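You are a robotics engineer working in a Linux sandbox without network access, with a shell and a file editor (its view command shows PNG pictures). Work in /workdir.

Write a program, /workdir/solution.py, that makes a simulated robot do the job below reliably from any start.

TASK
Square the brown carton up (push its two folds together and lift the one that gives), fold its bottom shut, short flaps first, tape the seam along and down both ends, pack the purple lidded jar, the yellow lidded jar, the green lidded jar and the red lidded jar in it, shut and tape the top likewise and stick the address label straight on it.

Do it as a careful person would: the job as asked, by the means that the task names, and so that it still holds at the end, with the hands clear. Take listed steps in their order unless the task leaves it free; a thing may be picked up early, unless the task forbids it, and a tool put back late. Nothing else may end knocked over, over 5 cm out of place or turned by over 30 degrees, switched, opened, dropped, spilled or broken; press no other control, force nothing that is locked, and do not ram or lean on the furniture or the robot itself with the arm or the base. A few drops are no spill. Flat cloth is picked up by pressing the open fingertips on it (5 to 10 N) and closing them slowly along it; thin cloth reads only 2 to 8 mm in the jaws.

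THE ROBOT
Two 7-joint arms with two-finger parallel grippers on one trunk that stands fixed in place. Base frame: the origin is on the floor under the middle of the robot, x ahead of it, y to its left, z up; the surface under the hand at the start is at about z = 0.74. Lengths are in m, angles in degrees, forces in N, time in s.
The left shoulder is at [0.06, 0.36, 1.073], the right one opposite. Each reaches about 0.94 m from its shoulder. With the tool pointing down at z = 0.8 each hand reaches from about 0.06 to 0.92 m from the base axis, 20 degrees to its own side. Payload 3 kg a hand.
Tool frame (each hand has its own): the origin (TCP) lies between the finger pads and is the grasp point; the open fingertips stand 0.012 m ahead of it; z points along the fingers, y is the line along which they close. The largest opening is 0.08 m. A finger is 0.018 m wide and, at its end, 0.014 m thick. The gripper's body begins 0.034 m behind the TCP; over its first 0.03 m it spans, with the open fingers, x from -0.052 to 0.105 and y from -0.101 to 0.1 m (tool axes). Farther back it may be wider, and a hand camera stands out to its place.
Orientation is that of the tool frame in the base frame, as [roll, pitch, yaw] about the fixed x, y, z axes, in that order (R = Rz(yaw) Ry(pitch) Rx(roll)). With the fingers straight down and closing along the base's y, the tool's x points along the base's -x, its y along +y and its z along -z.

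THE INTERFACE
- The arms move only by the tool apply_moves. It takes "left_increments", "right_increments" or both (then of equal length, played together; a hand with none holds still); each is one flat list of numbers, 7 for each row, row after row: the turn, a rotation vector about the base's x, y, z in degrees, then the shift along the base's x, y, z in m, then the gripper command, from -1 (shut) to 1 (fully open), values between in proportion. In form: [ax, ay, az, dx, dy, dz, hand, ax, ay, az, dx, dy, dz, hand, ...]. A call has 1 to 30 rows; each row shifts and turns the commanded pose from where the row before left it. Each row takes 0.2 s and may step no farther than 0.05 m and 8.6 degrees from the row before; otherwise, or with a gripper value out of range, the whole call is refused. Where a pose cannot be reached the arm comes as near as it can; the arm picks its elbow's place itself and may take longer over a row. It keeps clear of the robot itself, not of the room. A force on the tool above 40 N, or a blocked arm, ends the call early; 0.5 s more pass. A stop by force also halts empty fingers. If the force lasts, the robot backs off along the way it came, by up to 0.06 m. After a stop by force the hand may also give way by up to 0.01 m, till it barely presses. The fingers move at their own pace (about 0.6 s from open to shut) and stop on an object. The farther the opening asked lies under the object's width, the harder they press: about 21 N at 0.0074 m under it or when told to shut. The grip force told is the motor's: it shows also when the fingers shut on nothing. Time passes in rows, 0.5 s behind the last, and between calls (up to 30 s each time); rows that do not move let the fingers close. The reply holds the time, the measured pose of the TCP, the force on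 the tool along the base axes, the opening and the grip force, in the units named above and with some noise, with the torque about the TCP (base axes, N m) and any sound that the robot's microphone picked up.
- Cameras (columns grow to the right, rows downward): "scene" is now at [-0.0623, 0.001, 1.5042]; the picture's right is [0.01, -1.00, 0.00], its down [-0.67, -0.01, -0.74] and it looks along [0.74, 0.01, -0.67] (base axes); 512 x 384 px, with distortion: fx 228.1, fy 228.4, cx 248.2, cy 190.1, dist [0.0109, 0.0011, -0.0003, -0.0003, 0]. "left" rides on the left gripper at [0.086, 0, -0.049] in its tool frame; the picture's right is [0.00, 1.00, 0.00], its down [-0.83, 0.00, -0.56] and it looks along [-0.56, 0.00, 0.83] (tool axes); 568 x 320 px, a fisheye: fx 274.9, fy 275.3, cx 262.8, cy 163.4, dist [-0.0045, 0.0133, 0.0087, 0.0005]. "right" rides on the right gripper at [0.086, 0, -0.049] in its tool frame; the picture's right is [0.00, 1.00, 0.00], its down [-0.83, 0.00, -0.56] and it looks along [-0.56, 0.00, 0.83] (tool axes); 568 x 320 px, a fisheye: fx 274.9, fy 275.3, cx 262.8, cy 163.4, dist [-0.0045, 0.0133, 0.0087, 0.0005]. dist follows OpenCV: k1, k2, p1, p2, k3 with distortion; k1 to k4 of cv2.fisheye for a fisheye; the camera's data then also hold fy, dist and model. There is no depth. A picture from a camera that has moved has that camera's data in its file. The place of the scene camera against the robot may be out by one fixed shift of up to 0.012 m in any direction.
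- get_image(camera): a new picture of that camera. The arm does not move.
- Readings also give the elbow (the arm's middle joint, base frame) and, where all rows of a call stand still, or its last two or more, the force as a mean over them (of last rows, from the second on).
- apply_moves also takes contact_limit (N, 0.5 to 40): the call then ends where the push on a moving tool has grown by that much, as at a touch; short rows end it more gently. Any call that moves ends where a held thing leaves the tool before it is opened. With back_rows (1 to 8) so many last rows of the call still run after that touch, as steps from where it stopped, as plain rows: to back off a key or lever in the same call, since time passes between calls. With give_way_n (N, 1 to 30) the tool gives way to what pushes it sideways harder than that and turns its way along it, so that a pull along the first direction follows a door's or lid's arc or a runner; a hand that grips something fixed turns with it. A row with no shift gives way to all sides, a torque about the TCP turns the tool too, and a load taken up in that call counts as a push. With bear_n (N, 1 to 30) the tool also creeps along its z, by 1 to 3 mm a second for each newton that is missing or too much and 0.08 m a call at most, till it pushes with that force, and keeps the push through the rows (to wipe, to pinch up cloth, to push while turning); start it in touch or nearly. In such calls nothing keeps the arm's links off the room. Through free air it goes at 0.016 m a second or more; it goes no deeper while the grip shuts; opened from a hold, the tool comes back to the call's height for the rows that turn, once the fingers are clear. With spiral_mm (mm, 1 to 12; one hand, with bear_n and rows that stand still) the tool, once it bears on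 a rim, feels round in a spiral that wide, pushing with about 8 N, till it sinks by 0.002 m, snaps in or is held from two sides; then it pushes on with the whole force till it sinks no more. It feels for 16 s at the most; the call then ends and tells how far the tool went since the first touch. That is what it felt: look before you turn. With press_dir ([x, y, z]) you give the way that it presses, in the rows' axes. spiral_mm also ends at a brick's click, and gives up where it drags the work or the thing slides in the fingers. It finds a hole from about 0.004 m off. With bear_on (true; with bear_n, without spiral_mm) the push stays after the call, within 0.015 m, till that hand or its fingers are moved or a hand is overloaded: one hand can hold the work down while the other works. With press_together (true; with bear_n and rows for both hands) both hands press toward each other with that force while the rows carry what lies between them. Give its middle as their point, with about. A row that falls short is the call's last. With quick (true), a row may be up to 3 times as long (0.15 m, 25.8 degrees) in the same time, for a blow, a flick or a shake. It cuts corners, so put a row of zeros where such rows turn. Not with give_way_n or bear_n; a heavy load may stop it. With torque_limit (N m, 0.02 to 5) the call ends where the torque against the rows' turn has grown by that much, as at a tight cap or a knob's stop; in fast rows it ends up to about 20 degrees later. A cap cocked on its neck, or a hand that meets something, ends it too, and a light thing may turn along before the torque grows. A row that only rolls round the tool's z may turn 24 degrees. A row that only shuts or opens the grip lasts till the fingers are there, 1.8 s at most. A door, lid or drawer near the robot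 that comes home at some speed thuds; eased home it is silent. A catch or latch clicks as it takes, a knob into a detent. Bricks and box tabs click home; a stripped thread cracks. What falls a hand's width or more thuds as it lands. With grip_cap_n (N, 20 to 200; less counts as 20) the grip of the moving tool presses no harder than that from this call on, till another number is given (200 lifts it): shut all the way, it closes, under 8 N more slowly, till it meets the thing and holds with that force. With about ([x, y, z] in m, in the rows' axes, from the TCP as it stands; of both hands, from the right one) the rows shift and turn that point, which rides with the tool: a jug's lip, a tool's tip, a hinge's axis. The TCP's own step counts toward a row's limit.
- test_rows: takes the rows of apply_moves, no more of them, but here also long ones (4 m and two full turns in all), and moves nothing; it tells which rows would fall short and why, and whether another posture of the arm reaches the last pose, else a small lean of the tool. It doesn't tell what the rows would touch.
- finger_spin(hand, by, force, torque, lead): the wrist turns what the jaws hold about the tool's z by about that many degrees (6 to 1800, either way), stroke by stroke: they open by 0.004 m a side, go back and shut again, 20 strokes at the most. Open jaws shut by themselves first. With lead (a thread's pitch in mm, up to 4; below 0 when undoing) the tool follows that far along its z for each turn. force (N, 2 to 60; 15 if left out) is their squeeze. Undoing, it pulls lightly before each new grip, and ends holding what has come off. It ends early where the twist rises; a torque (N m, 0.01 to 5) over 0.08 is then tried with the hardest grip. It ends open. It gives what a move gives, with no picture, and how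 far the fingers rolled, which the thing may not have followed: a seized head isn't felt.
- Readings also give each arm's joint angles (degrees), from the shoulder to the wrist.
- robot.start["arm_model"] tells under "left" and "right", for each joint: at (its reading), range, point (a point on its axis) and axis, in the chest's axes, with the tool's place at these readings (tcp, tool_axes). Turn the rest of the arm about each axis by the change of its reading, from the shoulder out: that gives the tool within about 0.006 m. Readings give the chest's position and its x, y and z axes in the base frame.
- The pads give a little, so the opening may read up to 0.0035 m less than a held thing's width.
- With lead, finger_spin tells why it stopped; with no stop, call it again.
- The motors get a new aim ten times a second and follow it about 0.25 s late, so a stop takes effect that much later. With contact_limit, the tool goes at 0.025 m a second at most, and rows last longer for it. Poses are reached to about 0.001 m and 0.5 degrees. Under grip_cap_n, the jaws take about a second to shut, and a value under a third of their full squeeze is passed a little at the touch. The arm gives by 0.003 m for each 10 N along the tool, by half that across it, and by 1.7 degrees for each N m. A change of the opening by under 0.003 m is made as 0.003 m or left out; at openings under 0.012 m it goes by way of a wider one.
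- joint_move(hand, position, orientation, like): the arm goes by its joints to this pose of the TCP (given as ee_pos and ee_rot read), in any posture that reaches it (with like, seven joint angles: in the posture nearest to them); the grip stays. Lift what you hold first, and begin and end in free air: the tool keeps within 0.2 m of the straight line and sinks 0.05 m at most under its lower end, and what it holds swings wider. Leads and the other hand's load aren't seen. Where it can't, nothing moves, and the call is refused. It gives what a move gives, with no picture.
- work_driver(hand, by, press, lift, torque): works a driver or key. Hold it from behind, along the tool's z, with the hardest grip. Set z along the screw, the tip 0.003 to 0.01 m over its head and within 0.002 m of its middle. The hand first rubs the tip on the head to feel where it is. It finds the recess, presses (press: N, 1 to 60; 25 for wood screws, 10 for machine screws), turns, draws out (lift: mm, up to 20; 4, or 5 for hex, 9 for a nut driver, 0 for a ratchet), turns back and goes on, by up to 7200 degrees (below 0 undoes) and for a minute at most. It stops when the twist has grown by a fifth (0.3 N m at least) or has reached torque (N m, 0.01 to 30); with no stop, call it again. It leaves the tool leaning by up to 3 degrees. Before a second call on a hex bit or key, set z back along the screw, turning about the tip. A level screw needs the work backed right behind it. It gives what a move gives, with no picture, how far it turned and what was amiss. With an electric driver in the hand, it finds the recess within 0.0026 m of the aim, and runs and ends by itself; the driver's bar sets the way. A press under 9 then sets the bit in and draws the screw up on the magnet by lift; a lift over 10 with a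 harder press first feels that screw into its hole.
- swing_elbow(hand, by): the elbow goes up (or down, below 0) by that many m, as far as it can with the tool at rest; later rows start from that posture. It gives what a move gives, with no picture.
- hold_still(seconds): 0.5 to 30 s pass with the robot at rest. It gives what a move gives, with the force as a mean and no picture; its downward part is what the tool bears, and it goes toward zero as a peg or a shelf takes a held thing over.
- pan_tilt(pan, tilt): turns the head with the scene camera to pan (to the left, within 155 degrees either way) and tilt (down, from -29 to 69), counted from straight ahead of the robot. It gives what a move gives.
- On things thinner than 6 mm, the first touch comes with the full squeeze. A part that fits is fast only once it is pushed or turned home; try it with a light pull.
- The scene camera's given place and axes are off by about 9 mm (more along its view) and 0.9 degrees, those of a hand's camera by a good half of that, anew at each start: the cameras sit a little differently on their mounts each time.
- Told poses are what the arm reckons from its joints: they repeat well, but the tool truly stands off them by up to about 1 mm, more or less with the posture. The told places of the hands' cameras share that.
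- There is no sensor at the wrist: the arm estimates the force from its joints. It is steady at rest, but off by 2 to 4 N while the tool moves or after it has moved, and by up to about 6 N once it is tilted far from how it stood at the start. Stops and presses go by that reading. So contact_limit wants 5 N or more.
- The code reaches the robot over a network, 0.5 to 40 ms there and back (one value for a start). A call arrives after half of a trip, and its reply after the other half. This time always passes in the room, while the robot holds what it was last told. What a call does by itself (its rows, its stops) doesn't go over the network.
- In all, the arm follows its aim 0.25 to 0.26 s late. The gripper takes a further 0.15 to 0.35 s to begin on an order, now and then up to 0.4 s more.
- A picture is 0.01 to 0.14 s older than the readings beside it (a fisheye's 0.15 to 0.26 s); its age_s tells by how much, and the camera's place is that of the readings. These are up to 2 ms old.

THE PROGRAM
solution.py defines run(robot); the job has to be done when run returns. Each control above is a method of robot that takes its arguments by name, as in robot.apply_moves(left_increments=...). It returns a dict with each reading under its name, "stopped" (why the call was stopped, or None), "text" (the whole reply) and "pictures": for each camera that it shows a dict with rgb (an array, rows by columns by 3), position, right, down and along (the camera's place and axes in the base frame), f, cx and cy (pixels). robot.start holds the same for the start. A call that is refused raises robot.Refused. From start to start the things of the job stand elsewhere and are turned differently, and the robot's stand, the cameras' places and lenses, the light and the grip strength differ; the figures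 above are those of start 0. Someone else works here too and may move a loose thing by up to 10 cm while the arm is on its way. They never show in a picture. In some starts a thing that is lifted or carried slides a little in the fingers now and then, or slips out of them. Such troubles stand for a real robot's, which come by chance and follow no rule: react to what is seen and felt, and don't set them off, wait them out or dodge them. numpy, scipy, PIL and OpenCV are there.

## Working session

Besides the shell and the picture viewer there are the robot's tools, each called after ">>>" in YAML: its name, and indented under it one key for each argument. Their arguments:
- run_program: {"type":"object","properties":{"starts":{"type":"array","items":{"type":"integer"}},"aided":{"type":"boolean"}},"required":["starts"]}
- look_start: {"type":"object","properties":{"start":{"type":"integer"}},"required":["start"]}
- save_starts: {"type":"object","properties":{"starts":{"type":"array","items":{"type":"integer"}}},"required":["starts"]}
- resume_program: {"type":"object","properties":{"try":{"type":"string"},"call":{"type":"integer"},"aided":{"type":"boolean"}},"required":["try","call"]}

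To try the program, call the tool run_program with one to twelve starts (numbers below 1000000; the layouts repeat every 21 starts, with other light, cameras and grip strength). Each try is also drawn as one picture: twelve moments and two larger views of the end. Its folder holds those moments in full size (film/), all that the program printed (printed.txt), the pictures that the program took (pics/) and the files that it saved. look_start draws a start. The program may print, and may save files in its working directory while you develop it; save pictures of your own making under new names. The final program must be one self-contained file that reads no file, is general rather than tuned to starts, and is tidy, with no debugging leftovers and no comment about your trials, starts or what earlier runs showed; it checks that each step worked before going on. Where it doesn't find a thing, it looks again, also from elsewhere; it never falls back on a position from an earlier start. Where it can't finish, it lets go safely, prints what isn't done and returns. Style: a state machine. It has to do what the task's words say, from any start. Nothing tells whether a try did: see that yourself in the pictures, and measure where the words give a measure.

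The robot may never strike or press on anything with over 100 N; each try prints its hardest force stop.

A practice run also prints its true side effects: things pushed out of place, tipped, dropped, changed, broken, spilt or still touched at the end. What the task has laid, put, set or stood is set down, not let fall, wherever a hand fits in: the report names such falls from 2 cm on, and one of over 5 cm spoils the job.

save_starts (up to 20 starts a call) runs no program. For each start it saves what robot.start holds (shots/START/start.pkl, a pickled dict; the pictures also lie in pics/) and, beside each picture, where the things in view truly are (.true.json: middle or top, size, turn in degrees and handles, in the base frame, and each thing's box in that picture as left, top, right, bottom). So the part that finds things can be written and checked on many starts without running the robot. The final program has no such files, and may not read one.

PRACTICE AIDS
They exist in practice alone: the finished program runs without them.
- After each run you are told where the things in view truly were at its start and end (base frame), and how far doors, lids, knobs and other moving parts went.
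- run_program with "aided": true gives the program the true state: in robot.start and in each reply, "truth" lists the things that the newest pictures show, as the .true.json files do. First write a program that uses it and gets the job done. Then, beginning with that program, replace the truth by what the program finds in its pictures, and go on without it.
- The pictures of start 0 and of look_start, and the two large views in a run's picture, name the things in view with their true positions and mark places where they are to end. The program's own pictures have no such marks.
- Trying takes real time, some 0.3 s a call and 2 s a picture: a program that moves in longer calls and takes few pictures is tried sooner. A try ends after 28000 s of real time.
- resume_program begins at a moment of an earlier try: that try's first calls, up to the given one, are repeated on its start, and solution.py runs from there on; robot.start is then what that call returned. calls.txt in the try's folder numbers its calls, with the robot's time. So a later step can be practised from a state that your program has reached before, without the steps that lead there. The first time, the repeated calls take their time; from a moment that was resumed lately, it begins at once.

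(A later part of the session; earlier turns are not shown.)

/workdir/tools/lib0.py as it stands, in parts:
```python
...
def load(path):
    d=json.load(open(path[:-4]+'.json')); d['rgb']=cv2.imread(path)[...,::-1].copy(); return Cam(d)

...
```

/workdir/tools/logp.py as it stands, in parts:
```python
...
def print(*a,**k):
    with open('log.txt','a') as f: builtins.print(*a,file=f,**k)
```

```bash
cd /workdir
cut -c1-170 runs/013_start19/log.txt | head -32; python3 - <<'E'
import pickle
for s in range(0,21,2):
    d=pickle.load(open(f'/workdir/shots/{s}/start.pkl','rb'))
    print(s,d['left_ee_pos'],d['left_ee_rot'],d['right_ee_pos'],d['right_ee_rot'],d.get('head pan, tilt'))
print(list(d))
print({k:v for k,v in d['pictures']['left'].items() if k!='rgb'})
E
```

```text
[] t=9.1 c=[0.618, 0.0, 0.742] yaw=-90.0 tilt=0 in=[0.573, 0.0, 0.813] kbf=0 ktf=0 kw=178 fbf=0 ftf=0 lbf=0 ltf=0 lw=2 rbf=0 rtf=0 rw=2
   down l [0.6173, 0.1179, 0.7523] F[0.2, 0.5, 3.3] g0.0 | r [0.6184, -0.258, 0.7529] F[-1.3, -0.1, 0.2] g0.0
   2 l [0.6176, 0.1106, 0.7521] F[0.4, 3.8, 3.8] g0.0 | r [0.6178, -0.249, 0.7533] F[-1.3, -0.1, -1.3] g0.0
[] t=12.9 c=[0.618, 0.0, 0.742] yaw=-90.0 tilt=0 in=[0.573, 0.0, 0.813] kbf=0 ktf=0 kw=178 lbf=0 ltf=0 lw=2 rbf=0 rtf=0 rw=2
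   2 l [0.6179, 0.1085, 0.7524] F[-3.6, 20.4, 7.4] g0.0 | r [0.6178, -0.2473, 0.7534] F[-1.1, -12.9, -0.4] g0.0
[] t=13.8 c=[0.618, 0.001, 0.742] yaw=-90.0 tilt=0 in=[0.573, 0.001, 0.814] ktf=0 kw=178 fbf=0 ftf=0 lbf=0 ltf=0 lw=2 rbf=0 rw=2
   5 l [0.6181, 0.1083, 0.7524] F[-3.3, 20.2, 7.6] g0.0 | r [0.6182, -0.2472, 0.7604] F[-0.6, -13.3, -1.4] g0.0
[] t=14.8 c=[0.618, 0.001, 0.744] yaw=-90.0 tilt=1 in=[0.574, 0.002, 0.816] ktf=0 kw=178 fbf=0 ftf=0 lbf=0 ltf=0 lw=2 rbf=0 rw=2
   10 l [0.6182, 0.1082, 0.7524] F[-2.4, 19.9, 6.4] g0.0 | r [0.6186, -0.2462, 0.7722] F[-1.5, -14.9, -0.5] g0.0
[] t=15.9 c=[0.618, 0.001, 0.747] yaw=-90.0 tilt=3 in=[0.574, 0.005, 0.819] ktf=0 kw=178 fbf=0 lbf=0 ltf=0 lw=2 rbf=0 rtf=0 rw=2
   15 l [0.6183, 0.1082, 0.7524] F[-1.6, 20.0, 5.8] g0.0 | r [0.6184, -0.2435, 0.7847] F[-1.2, -14.6, -0.1] g0.0
[] t=17.0 c=[0.618, 0.002, 0.751] yaw=-90.0 tilt=5 in=[0.574, 0.009, 0.822] ktf=0 kw=178 fbf=0 lbf=0 ltf=0 lw=2 rbf=0 rtf=0 rw=2
   20 l [0.6183, 0.1082, 0.7524] F[0.7, 16.7, 4.6] g0.0 | r [0.6186, -0.2416, 0.796] F[-1.6, -16.3, 1.1] g0.0
[] t=18.2 c=[0.618, 0.002, 0.754] yaw=-90.0 tilt=7 in=[0.574, 0.011, 0.825] kw=178 fbf=0 ftf=0 lbf=0 ltf=0 lw=2 rbf=0 rtf=0 rw=2
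   25 l [0.6181, 0.1109, 0.7537] F[0.6, 11.8, 2.8] g0.0 | r [0.6188, -0.239, 0.8077] F[-0.7, -18.6, 2.6] g0.0
[] t=19.5 c=[0.618, 0.004, 0.76] yaw=-90.0 tilt=9 in=[0.574, 0.015, 0.83] ktf=0 kw=178 fbf=0 lbf=0 ltf=0 lw=2 rbf=0 rtf=0 rw=2
   30 l [0.6184, 0.1137, 0.7548] F[0.5, 12.2, 2.8] g0.0 | r [0.6187, -0.2353, 0.8188] F[-1.2, -18.8, 3.0] g0.0
[] t=20.6 c=[0.618, 0.006, 0.764] yaw=-90.0 tilt=11 in=[0.574, 0.019, 0.835] ktf=0 kw=178 fbf=0 lbf=0 ltf=0 lw=2 rbf=0 rtf=0 rw=2
   36 l [0.6186, 0.1161, 0.7552] F[-2.1, 15.7, 2.7] g0.0 | r [0.6196, -0.2299, 0.832] F[-1.0, -23.9, 4.3] g0.0
[] t=21.8 c=[0.619, 0.009, 0.769] yaw=-90.0 tilt=12 in=[0.574, 0.024, 0.839] kbf=0 ktf=0 kw=177 lbf=0 ltf=0 lw=3 rbf=0 rtf=0 rw=3
   42 l [0.6177, 0.1119, 0.7555] F[-0.5, 7.1, 1.4] g0.0 | r [0.6189, -0.2116, 0.8427] F[-2.1, -7.1, 2.3] g0.0
[] t=22.9 c=[0.618, 0.001, 0.746] yaw=-90.0 tilt=3 in=[0.573, -0.002, 0.818] kbf=0 ktf=0 kw=135 lbf=0 ltf=0 lw=45 rbf=0 rtf=0 rw=45
   48 l [0.6178, 0.1127, 0.7563] F[-0.5, 5.1, 0.8] g0.0 | r [0.6182, -0.2016, 0.8522] F[-0.4, -8.0, -0.7] g0.0
[] t=24.1 c=[0.618, 0.002, 0.747] yaw=-90.0 tilt=3 in=[0.573, -0.002, 0.818] kbf=0 ktf=0 kw=129 lbf=0 ltf=0 lw=51 rbf=0 rtf=0 rw=51
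   55 l [0.6183, 0.1144, 0.7567] F[-0.4, 9.6, 0.2] g0.0 | r [0.6185, -0.1902, 0.8627] F[-1.0, -10.0, -0.5] g0.0
[] t=25.4 c=[0.619, 0.001, 0.746] yaw=-90.0 tilt=2 in=[0.574, -0.002, 0.818] kbf=0 ktf=0 kw=124 lbf=0 ltf=0 lw=56 rbf=0 rtf=0 rw=56
    l [0.617, 0.1306, 0.7654] F[1.0, -1.0, -0.7] g0.0 | r [0.6181, -0.2697, 0.8001] F[-1.5, 1.0, 0.2] g0.0
[] t=30.1 c=[0.617, -0.001, 0.742] yaw=-90.0 tilt=0 in=[0.573, -0.001, 0.813] kbf=0 ktf=0 kw=159 fbf=0 lbf=0 lw=21 rbf=0 rtf=0 rw=21
off left 0.0364 ["left hand out of reach, approached as far as the arm can: row 21 (row 21: the arm would meet the robot's body; short by 0.014 m and 4.0 degrees)"]
 t 37.4 
   left: [0.4498, -0.0126, 0.7734] [-100.3, 0.0, -90.2] F[0.9, 0.8, 0.9] gap 0.0199 gf 0.1 q[124.1, 98.8, -49.1, 108.2, 125.8, -24.6, 81.0] 
   right: [0.6181, -0.2696, 0.8004] [179.9, 0.1, 179.9] F[0.0, 0.0, -1.3] gap 0.0 gf 23.0 q[5.4, 29.1, 3.6, 123.2, -3.6, 27.6, 11.8]
0 [0.3304, 0.6808, 1.0552] [-180.0, 0.0, 179.9] [0.6052, -0.2292, 1.0917] [179.9, -0.1, -179.9] [0.6, 42.3]
2 [0.6071, 0.3382, 1.0397] [180.0, 0.0, 180.0] [0.5745, -0.2275, 1.0252] [-180.0, 0.0, 180.0] [17.0, 34.3]
4 [0.4665, 0.2915, 1.0875] [180.0, 0.0, -180.0] [0.5762, -0.1579, 1.0155] [-180.0, 0.0, -180.0] [1.2, 43.1]
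6 [0.5001, 0.3498, 1.0506] [180.0, 0.0, 179.8] [0.6275, -0.1975, 1.0535] [179.9, 0.0, 179.9] [-1.2, 41.2]
8 [0.3258, 0.6851, 1.054] [-180.0, 0.0, 179.9] [0.5667, -0.0982, 0.9946] [180.0, 0.0, -180.0] [-1.6, 41.9]
10 [0.5937, 0.3012, 1.0247] [180.0, 0.0, 180.0] [0.4975, -0.1991, 0.9969] [180.0, 0.0, -180.0] [1.7, 43.0]
12 [0.4814, 0.2698, 1.0919] [180.0, 0.0, 180.0] [0.552, -0.1279, 1.0278] [-180.0, 0.0, -180.0] [-2.9, 36.3]
14 [0.625, 0.3135, 1.0231] [-180.0, -0.1, -179.9] [0.6647, -0.1272, 1.004] [179.9, 0.1, 179.9] [4.2, 42.4]
16 [0.4759, 0.2854, 1.0744] [-179.9, 0.0, -179.9] [0.6087, -0.1263, 0.9864] [180.0, 0.0, 180.0] [0.2, 41.5]
18 [0.4963, 0.2888, 1.0322] [180.0, 0.0, 180.0] [0.6086, -0.1526, 1.0535] [180.0, 0.0, 180.0] [-0.8, 41.1]
20 [0.3321, 0.6791, 1.0329] [-180.0, 0.0, -179.9] [0.5056, -0.1137, 0.9972] [180.0, 0.0, 180.0] [-0.1, 41.0]
['stopped', 'text', 'time', 'left_ee_pos', 'left_ee_rot', 'left_wrist_force', 'left_wrist_torque', 'left_finger_gap', 'left_gripper_force', 'left_joint angles', 'left_elbow', 'right_ee_pos', 'right_ee_rot', 'right_wrist_force', 'right_wrist_torque', 'right_finger_gap', 'right_gripper_force', 'right_joint angles', 'right_elbow', 'chest position', 'chest axes', 'head pan, tilt', 'pictures', 'arm_model']
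{'position': array([0.2493, 0.6794, 1.0766]), 'right': array([-2.5e-03,  1.0e+00,  2.0e-04]), 'down': array([0.826 , 0.002 , 0.5637]), 'along': array([ 0.5637,  0.0015, -0.826 ]), 'f': 274.9, 'cx': 262.8, 'cy': 163.4, 'fy': 275.3, 'dist': array([-0.0045,  0.0133,  0.0087,  0.0005]), 'model': 'fisheye', 'age_s': 0.192}
```

```bash
cd /workdir; ls; ls exp tools tmp runs | head -150
```

```text
exp
pics
runs
shots
solution.py
start0
tmp
tools
exp:
e1.py
e10.py
e11.py
e12.py
e13.py
e14.py
e15.py
e16.py
e17.py
e18.py
e19.py
e2.py
e20.py
e21.py
e22.py
e3.py
e4.py
e5.py
e6.py
e7.py
e8.py
e9.py

runs:
002_start1
004_start19
005_start19
006_start20
007_start19
008_start19
009_start19
010_start19
011_start19
012_start19
013_start19
014_start19
015_start19
016_start19
017_start19
018_start19
019_start19
020_start19
021_start19
022_start19
023_start19
024_start19
025_start19
026_start19
027_start19
028_start19
029_start19

tmp:
a.png
b.png
k.py
k2.py
m0.png
m1.png
r.py

tools:
kin.py
last.sh
lib0.py
log.sh
logp.py
mk.sh
mont.py
starts.py
```

```bash
cd /workdir; cat tools/lib0.py; cat tools/logp.py; cat tools/mk.sh tools/log.sh tools/last.sh tools/mont.py; cat tools/kin.py
```

```text
import math, json
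import numpy as np, cv2
from scipy.spatial.transform import Rotation as Rot

def V(*a): return np.array(a, float)
def unit(v): v=np.asarray(v,float); return v/np.linalg.norm(v)
def rot(axis, deg): return Rot.from_rotvec(unit(axis)*math.radians(deg)).as_matrix()
X,Y,Z=np.eye(3)
def frame(z, x):
    z=unit(z); x=unit(np.asarray(x,float)-z*np.dot(x,z)); return np.column_stack([x,np.cross(z,x),z])
DOWN=frame(-Z,-X)

class Bot:
    def __init__(s, robot):
        s.r=robot; s.last=robot.start; s.truth=robot.start.get('truth')
        s.grip={h:min(1,max(-1,robot.start[h+'_finger_gap']/0.04-1)) for h in('left','right')}
        for h in s.grip:
            if robot.start[h+'_gripper_force']>5: s.grip[h]=-1
        s.cmd={}
        s.sync()
    def sync(s,hands=('left','right')):
        for h in hands: s.cmd[h]=s.pose(h)
    def pose(s,h): return V(*s.last[h+'_ee_pos']), Rot.from_euler('xyz',s.last[h+'_ee_rot'],degrees=True).as_matrix()
    def force(s,h): return V(*s.last[h+'_wrist_force'])
    def take(s,r):
        s.last={**s.last,**r}
        if r.get('truth'): s.truth=r['truth']
        return r
    def go(s,left=None,right=None,step=0.04,turn=7,**kw):
        """left/right: list of (pos,R,grip) waypoints; None entries keep."""
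        ways={h:w for h,w in(('left',left),('right',right)) if w}
        ways={h:([w] if isinstance(w,tuple) else w) for h,w in ways.items()}
        n=max(len(w) for w in ways.values())
        rows={h:[] for h in ways}; cur={h:(*s.cmd[h],s.grip[h]) for h in ways}
        for i in range(n):
            seg={}; k=1
            for h,w in ways.items():
                t=w[i] if i<len(w) else (None,None,None)
                t=tuple(t)+(None,)*(3-len(t))
                t=tuple(c if a is None else a for a,c in zip(t,cur[h]))
                d=t[0]-cur[h][0]; rv=Rot.from_matrix(t[1]@cur[h][1].T).as_rotvec(degrees=True)
                k=max(k,math.ceil(np.linalg.norm(d)/step-1e-6),math.ceil(np.linalg.norm(rv)/turn-1e-6)); seg[h]=(d,rv,t)
            for h,(d,rv,t) in seg.items():
                rows[h]+=[[*(rv/k),*(d/k),t[2]]]*k; cur[h]=t
        N=len(next(iter(rows.values())))
        for a in range(0,N,30):
            r=s.take(s.r.apply_moves(**{h+'_increments':[float(x) for row in rows[h][a:a+30] for x in row] for h in rows},**kw))
            if r['stopped']:
                print('STOP',r['stopped']); s.sync(ways)
                for h in ways: s.grip[h]=cur[h][2]
                return r
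        for h in ways:
            s.cmd[h]=cur[h][:2]; s.grip[h]=cur[h][2]
            e=np.linalg.norm(s.pose(h)[0]-s.cmd[h][0])
            short=[l for l in r['text'].split('\n') if l.startswith(h) and 'reach' in l]
            if short or e>0.03: print('off',h,round(e,4),short)
            if short: s.sync([h])
        return r
    def pic(s,c):
        r=s.take(s.r.get_image(camera=c)); return r['pictures'][c]
    def show(s,tag=''):
        l=s.last
        print(tag,'t',l['time'],*[f"\n   {h}: {l[h+'_ee_pos']} {l[h+'_ee_rot']} F{l[h+'_wrist_force']} gap {l[h+'_finger_gap']} gf {l[h+'_gripper_force']} q{l[h+'_joint angles']}" for h in('left','right')])

CAM_P=V(0.086,0,-0.049); CAM_A=unit([-0.5623,0,0.8269]); CAM_D=unit([-0.8269,0,-0.5623])
def look_from(eye,target,down):
    """tool pose that puts the hand camera at eye, looking at target, with the picture's down about `down`"""
    a=unit(target-eye); d=unit(down-a*np.dot(a,down)); r=np.cross(d,a)
    R=np.column_stack([r,d,a])@np.column_stack([Y,CAM_D,CAM_A]).T
    return eye-R@CAM_P,R

def T(b,name):
    for t in b.truth:
        if t['name']==name: return t
class Cam:
    def __init__(s,d):
        s.p=V(*d['position']); s.R=np.column_stack([d['right'],d['down'],d['along']])
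        u,_,vt=np.linalg.svd(s.R); s.R=u@vt
        s.K=np.array([[d['f'],0,d['cx']],[0,d.get('fy',d['f']),d['cy']],[0,0,1]]); s.D=V(*d['dist']); s.fish=d['model']=='fisheye'
        s.rgb=d.get('rgb')
    def px(s,P):
        P=np.asarray(P,float); q=(P.reshape(-1,3)-s.p)@s.R
        if s.fish:
            r=np.hypot(q[:,0],q[:,1]); t=np.arctan2(r,q[:,2]); t2=t*t
            k=t*(1+t2*(s.D[0]+t2*(s.D[1]+t2*(s.D[2]+t2*s.D[3]))))/np.maximum(r,1e-9)
            x,y=q[:,0]*k,q[:,1]*k
        else:
            z=np.maximum(q[:,2],1e-3); a,b=q[:,0]/z,q[:,1]/z; r2=a*a+b*b; k=1+r2*(s.D[0]+r2*s.D[1])
            x=a*k+2*s.D[2]*a*b+s.D[3]*(r2+2*a*a); y=b*k+s.D[2]*(r2+2*b*b)+2*s.D[3]*a*b
        return np.stack([s.K[0,0]*x+s.K[0,2],s.K[1,1]*y+s.K[1,2]],-1).reshape(P.shape[:-1]+(2,))
    def ray(s,uv):
        uv=np.asarray(uv,float); a=uv.reshape(-1,1,2)
        n=(cv2.fisheye.undistortPoints(a,s.K,s.D) if s.fish else cv2.undistortPoints(a,s.K,s.D)).reshape(-1,2)
        d=np.c_[n,np.ones(len(n))]@s.R.T
        return (d/np.linalg.norm(d,axis=1,keepdims=True)).reshape(uv.shape[:-1]+(3,))
    def on(s,uv,z):
        d=s.ray(uv); return s.p+d*((z-s.p[2])/d[...,2:3])
    def flat(s,o,ex,ey,w,h,res=0.001):
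        """picture of the plane through o (its middle); ex to the right, ey downward"""
        u=(np.arange(round(w/res))+0.5)*res-w/2; v=(np.arange(round(h/res))+0.5)*res-h/2
        m=s.px(o+u[None,:,None]*ex+v[:,None,None]*ey).astype(np.float32)
        return cv2.remap(s.rgb,m[...,0],m[...,1],cv2.INTER_CUBIC)
def load(path):
    d=json.load(open(path[:-4]+'.json')); d['rgb']=cv2.imread(path)[...,::-1].copy(); return Cam(d)

SEEN={}
def tr(b,*cams,tag=''):
    """take pictures and print the carton's true state"""
    D={}
    for c in cams or ('scene',):
        b.pic(c)
        for t in b.truth: D[t['name']]=t
    SEEN.update(D)
    c=D.get('brown carton',{})
    s=f"[{tag}] t={b.last['time']} c={c.get('centre')} yaw={c.get('yaw')} tilt={c.get('tilt')} "
    s+=' '.join(''.join(w[0] for w in n.split()[2:]).replace('bw','BW')+('(back)' if 'back' in n else '')[:0]+'='+str(t['now']) for n,t in sorted(D.items()) if 'now' in t and 'carton' in n)
    for n,t in D.items():
        if 'tape' in n and 'gun' not in n: s+=f'\n     {t}'
    print(s); return D
def ff(b,tag=''):
    print(f"   {tag} "+' | '.join(f"{h[0]} {b.last[h+'_ee_pos']} F{b.last[h+'_wrist_force']} g{b.last[h+'_finger_gap']}" for h in('left','right')))
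def tilt(dirn,t,cam):
    """tool leaning t degrees from straight down toward horizontal direction dirn; camera side cam"""
    return frame(-Z*math.cos(math.radians(t))+unit(dirn)*math.sin(math.radians(t)),cam)
def tr(b,*cams,tag=''):
    """take pictures and print the carton's true state"""
    D={}
    for c in cams or ('scene',):
        b.pic(c)
        for t in b.truth: D[t['name']]=t
    SEEN.update(D)
    c=D.get('brown carton',{}); i=D.get('brown carton inside',{})
    s=f"[{tag}] t={b.last['time']} c={c.get('centre')} yaw={c.get('yaw')} tilt={c.get('tilt')} in={i.get('top')} "
    s+=' '.join(''.join(w[0] if w!='back' else 'k' for w in n.split()[2:])+'='+str(round(t['now'])) for n,t in sorted(D.items()) if 'now' in t and 'carton' in n)
    for n,t in D.items():
        if 'tape' in n and 'gun' not in n: s+=f'\n     {t}'
    print(s); return D
def jm(b,h,p,R,like=None):
    kw={'like':[float(a) for a in like]} if like is not None else {}
    r=b.take(b.r.joint_move(hand=h,position=[float(a) for a in p],orientation=[float(a) for a in Rot.from_matrix(R).as_euler('xyz',degrees=True)],**kw))
    b.cmd[h]=(np.array(p,float),R)
    if r['stopped']: print('STOP jm',r['stopped']); b.sync([h])
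def qq(b,h,tag=''): print('   ',tag,h[0],b.last[h+'_ee_pos'],b.last[h+'_ee_rot'],'q',[round(a) for a in b.last[h+'_joint angles']],'F',b.last[h+'_wrist_force'],'T',b.last[h+'_wrist_torque'],b.last[h+'_finger_gap'])
def sind(a): return math.sin(math.radians(a))
def cosd(a): return math.cos(math.radians(a))
def fpose(H,o,phi,r,side,lean,off=0.0):
    """fingertip on a flap: hinge middle H, outward o, angle phi (inward +), side +1 outer face / -1 inner; lean outward"""
    d=-sind(phi)*o+cosd(phi)*Z; n=cosd(phi)*o+sind(phi)*Z
    R=frame(-Z*cosd(lean)-o*sind(lean),o)
    return H+r*d+side*(0.011+off)*n-0.003*R[:,2],R
def hinges(D,hz=0.9115):
    P={k:V(*D[f'brown carton {k} wall' if k!='front' else 'brown carton']['centre']) for k in('front','back','left','right')}
    C=sum(P.values())/4; out={}
    for k,o in(('front','back'),('back','front'),('left','right'),('right','left')):
        e=P['left']-P['right'] if k in('front','back') else P['front']-P['back']
        n=unit(np.cross(e,Z)); n*=np.sign(n@(P[k]-P[o]))
        out[k]=(V(*P[k][:2],hz-(0.0035 if k in('left','right') else 0)),n)
    return out
def epose(H,o,phi,lap,lean,off=0.0):
    """finger's inner side on the free edge of a splayed flap, the tip lap below it"""
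    R=frame(-Z*cosd(lean)-o*sind(lean),o)
    return H+0.07*(-sind(phi)*o+cosd(phi)*Z)+(0.0105+off)*R[:,0]+(lap-0.012)*R[:,2],R
def catch(H,o): return [epose(H,o,p,l,8) for p,l in((-66,0.034),(-55,0.031),(-42,0.027),(-30,0.023),(-15,0.018))]

def sq(D,hz=0.9115):
    H=hinges(D); C=sum(h[0] for h in H.values())/4; of=H['front'][1]; ol=np.cross(of,Z); ol*=np.sign(ol@H['left'][1])
    return {'front':(V(*(C+0.0718*of)[:2],hz),of),'back':(V(*(C-0.0718*of)[:2],hz),-of),'left':(V(*(C+0.0968*ol)[:2],hz-0.0035),ol),'right':(V(*(C-0.0968*ol)[:2],hz-0.0035),-ol)}
ROL=V(-0.189,-0.033,0)
def gunpose(roller,a,u):
    R=frame(np.cross(Z,u),Z*cosd(a)+u*sind(a)); return roller-R@ROL,R
def snd(r):
    for l in r['text'].split('\n'):
        if 'sound' in l or 'hear' in l or 'micro' in l: print('   SOUND',l)
TAU=16; GRIP=V(-0.048,-0.017,-0.003); GROL=V(0.141,-0.050,0)
def gunpose(roller,a,u):
    Rg=frame(-np.cross(Z,u),-(Z*cosd(a)+u*sind(a))); return roller+Rg@(GRIP-GROL),Rg@rot(Y,-TAU)@DOWN
def gq(b,u,tag=''):
    f=b.force('right'); t=V(*b.last['right_wrist_torque']); v=np.cross(Z,u)
    print(f"   {tag} Fu {f@u:.1f} Fv {f@v:.1f} Fz {f[2]:.1f} Tu {t@u:.2f} Tv {t@v:.2f} gap {b.last['right_finger_gap']} err {np.round((b.pose('right')[0]-b.cmd['right'][0])@np.column_stack([u,v,Z])*1000,1)} q7 {b.last['right_joint angles'][6]}")
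import builtins
def print(*a,**k):
    with open('log.txt','a') as f: builtins.print(*a,file=f,**k)
#!/bin/bash
# mk.sh exp.py : builds solution.py from the lib and an experiment
cat tools/lib0.py tools/logp.py "$@" > solution.py
#!/bin/bash
R=$(ls -d /workdir/runs/* | tail -1); echo $R $(date +%T); cat $(find $R -name log.txt) | cut -c1-${1:-260}
#!/bin/bash
# last.sh cols scale [skip] : montage of the last run's pictures
R=$(ls -d /workdir/runs/* | tail -1); echo $R
python3 /workdir/tools/mont.py /workdir/tmp/a.png $1 $2 $(ls $R/pics/*.png | tail -n +${3:-4} | sed -E 's/(left|right).png$/\1.png:r/')
import sys,cv2,numpy as np
# mont.py out cols scale files... (suffix :r rotates 180)
out,cols,sc=sys.argv[1],int(sys.argv[2]),float(sys.argv[3])
ims=[]
for f in sys.argv[4:]:
    r=f.endswith(':r'); f=f[:-2] if r else f
    im=cv2.imread(f)
    if r: im=im[::-1,::-1].copy()
    im=cv2.resize(im,None,fx=sc,fy=sc,interpolation=cv2.INTER_CUBIC if sc>1 else cv2.INTER_AREA)
    cv2.putText(im,f.split('/')[-1][:-4],(3,12),0,0.45,(0,255,255),1)
    ims.append(im)
H=max(i.shape[0] for i in ims);W=max(i.shape[1] for i in ims)
ims=[cv2.copyMakeBorder(i,0,H-i.shape[0],0,W-i.shape[1],0) for i in ims]
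while len(ims)%cols: ims.append(ims[0]*0)
cv2.imwrite(out,np.vstack([np.hstack(ims[i:i+cols]) for i in range(0,len(ims),cols)]))
import pickle,numpy as np,math,sys
sys.path.insert(0,'/workdir/tools')
from lib0 import *
AM=pickle.load(open('/workdir/shots/0/start.pkl','rb'))['arm_model']
CH=V(0,0,1.073)
def rod(a,t):
    K=np.array([[0,-a[2],a[1]],[a[2],0,-a[0]],[-a[1],a[0],0]]); return np.eye(3)+math.sin(t)*K+(1-math.cos(t))*K@K
M={h:dict(at=V(*m['at']),lo=V(*[r[0] for r in m['range']]),hi=V(*[r[1] for r in m['range']]),P=np.array(m['point']),A=np.array([unit(a) for a in m['axis']]),tcp=V(*m['tcp']),R=np.array(m['tool_axes']).T) for h,m in AM.items()}
def fk(h,q):
    m=M[h]; R=np.eye(3); t=np.zeros(3); P=[];A=[]
    for i in range(7):
        P.append(R@m['P'][i]+t+CH); A.append(R@m['A'][i])
        Ri=rod(m['A'][i],math.radians(q[i]-m['at'][i]))
        t=t+R@(m['P'][i]-Ri@m['P'][i]); R=R@Ri
    return R@m['tcp']+t+CH,R@m['R'],np.array(P),np.array(A)
def ik(h,p,R,q0,it=80,center=0.05):
    m=M[h]; q=np.array(q0,float); mid=(m['lo']+m['hi'])/2; rg=(m['hi']-m['lo'])/2
    for k in range(it):
        pp,RR,P,A=fk(h,q)
        e=np.r_[p-pp,0.3*Rot.from_matrix(R@RR.T).as_rotvec()]
        J=np.vstack([np.cross(A,pp-P).T,0.3*A.T])
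        Jp=J.T@np.linalg.inv(J@J.T+1e-4*np.eye(6))
        u=(q-mid)/rg
        dq=Jp@e
        if k<it-10: dq+=(np.eye(7)-Jp@J)@(-center*4*u**5)
        dq*=min(1,0.3/max(1e-9,np.abs(dq).max()))
        q=np.clip(q+np.degrees(dq),m['lo'],m['hi'])
    pp,RR,P,A=fk(h,q)
    return q,np.linalg.norm(p-pp)+0.3*Rot.from_matrix(R@RR.T).magnitude()
def margin(h,q): return np.minimum(q-M[h]['lo'],M[h]['hi']-q)
HOME={'left':V(-1.1,-6.3,-0.1,122.6,0,63.7,-1.3),'right':V(8.8,1.4,4.7,113.6,0,65,13.4)}
def best(h,p,R,n=12,seed=0):
    rng=np.random.default_rng(seed); out=[]
    for i in range(n):
        q0=HOME[h]+(rng.normal(0,1,7)*[40,25,40,30,70,40,80] if i else 0)
        q,e=ik(h,p,R,np.clip(q0,M[h]['lo'],M[h]['hi']))
        if e<2e-3: out.append((margin(h,q).min(),q))
    return sorted(out,key=lambda a:-a[0])
if __name__=='__main__':
    np.set_printoptions(precision=3,suppress=True)
    print(fk('right',[29.0, 71.0, -0.1, 27.2, -17.8, 55.2, 35.8])[0],[0.8565, 0.0381, 0.9836])
    print(fk('right',[0,0,0,0,0,0,0])[:3])
    print(fk('left',[0,0,0,90,0,90,0])[:3])
```

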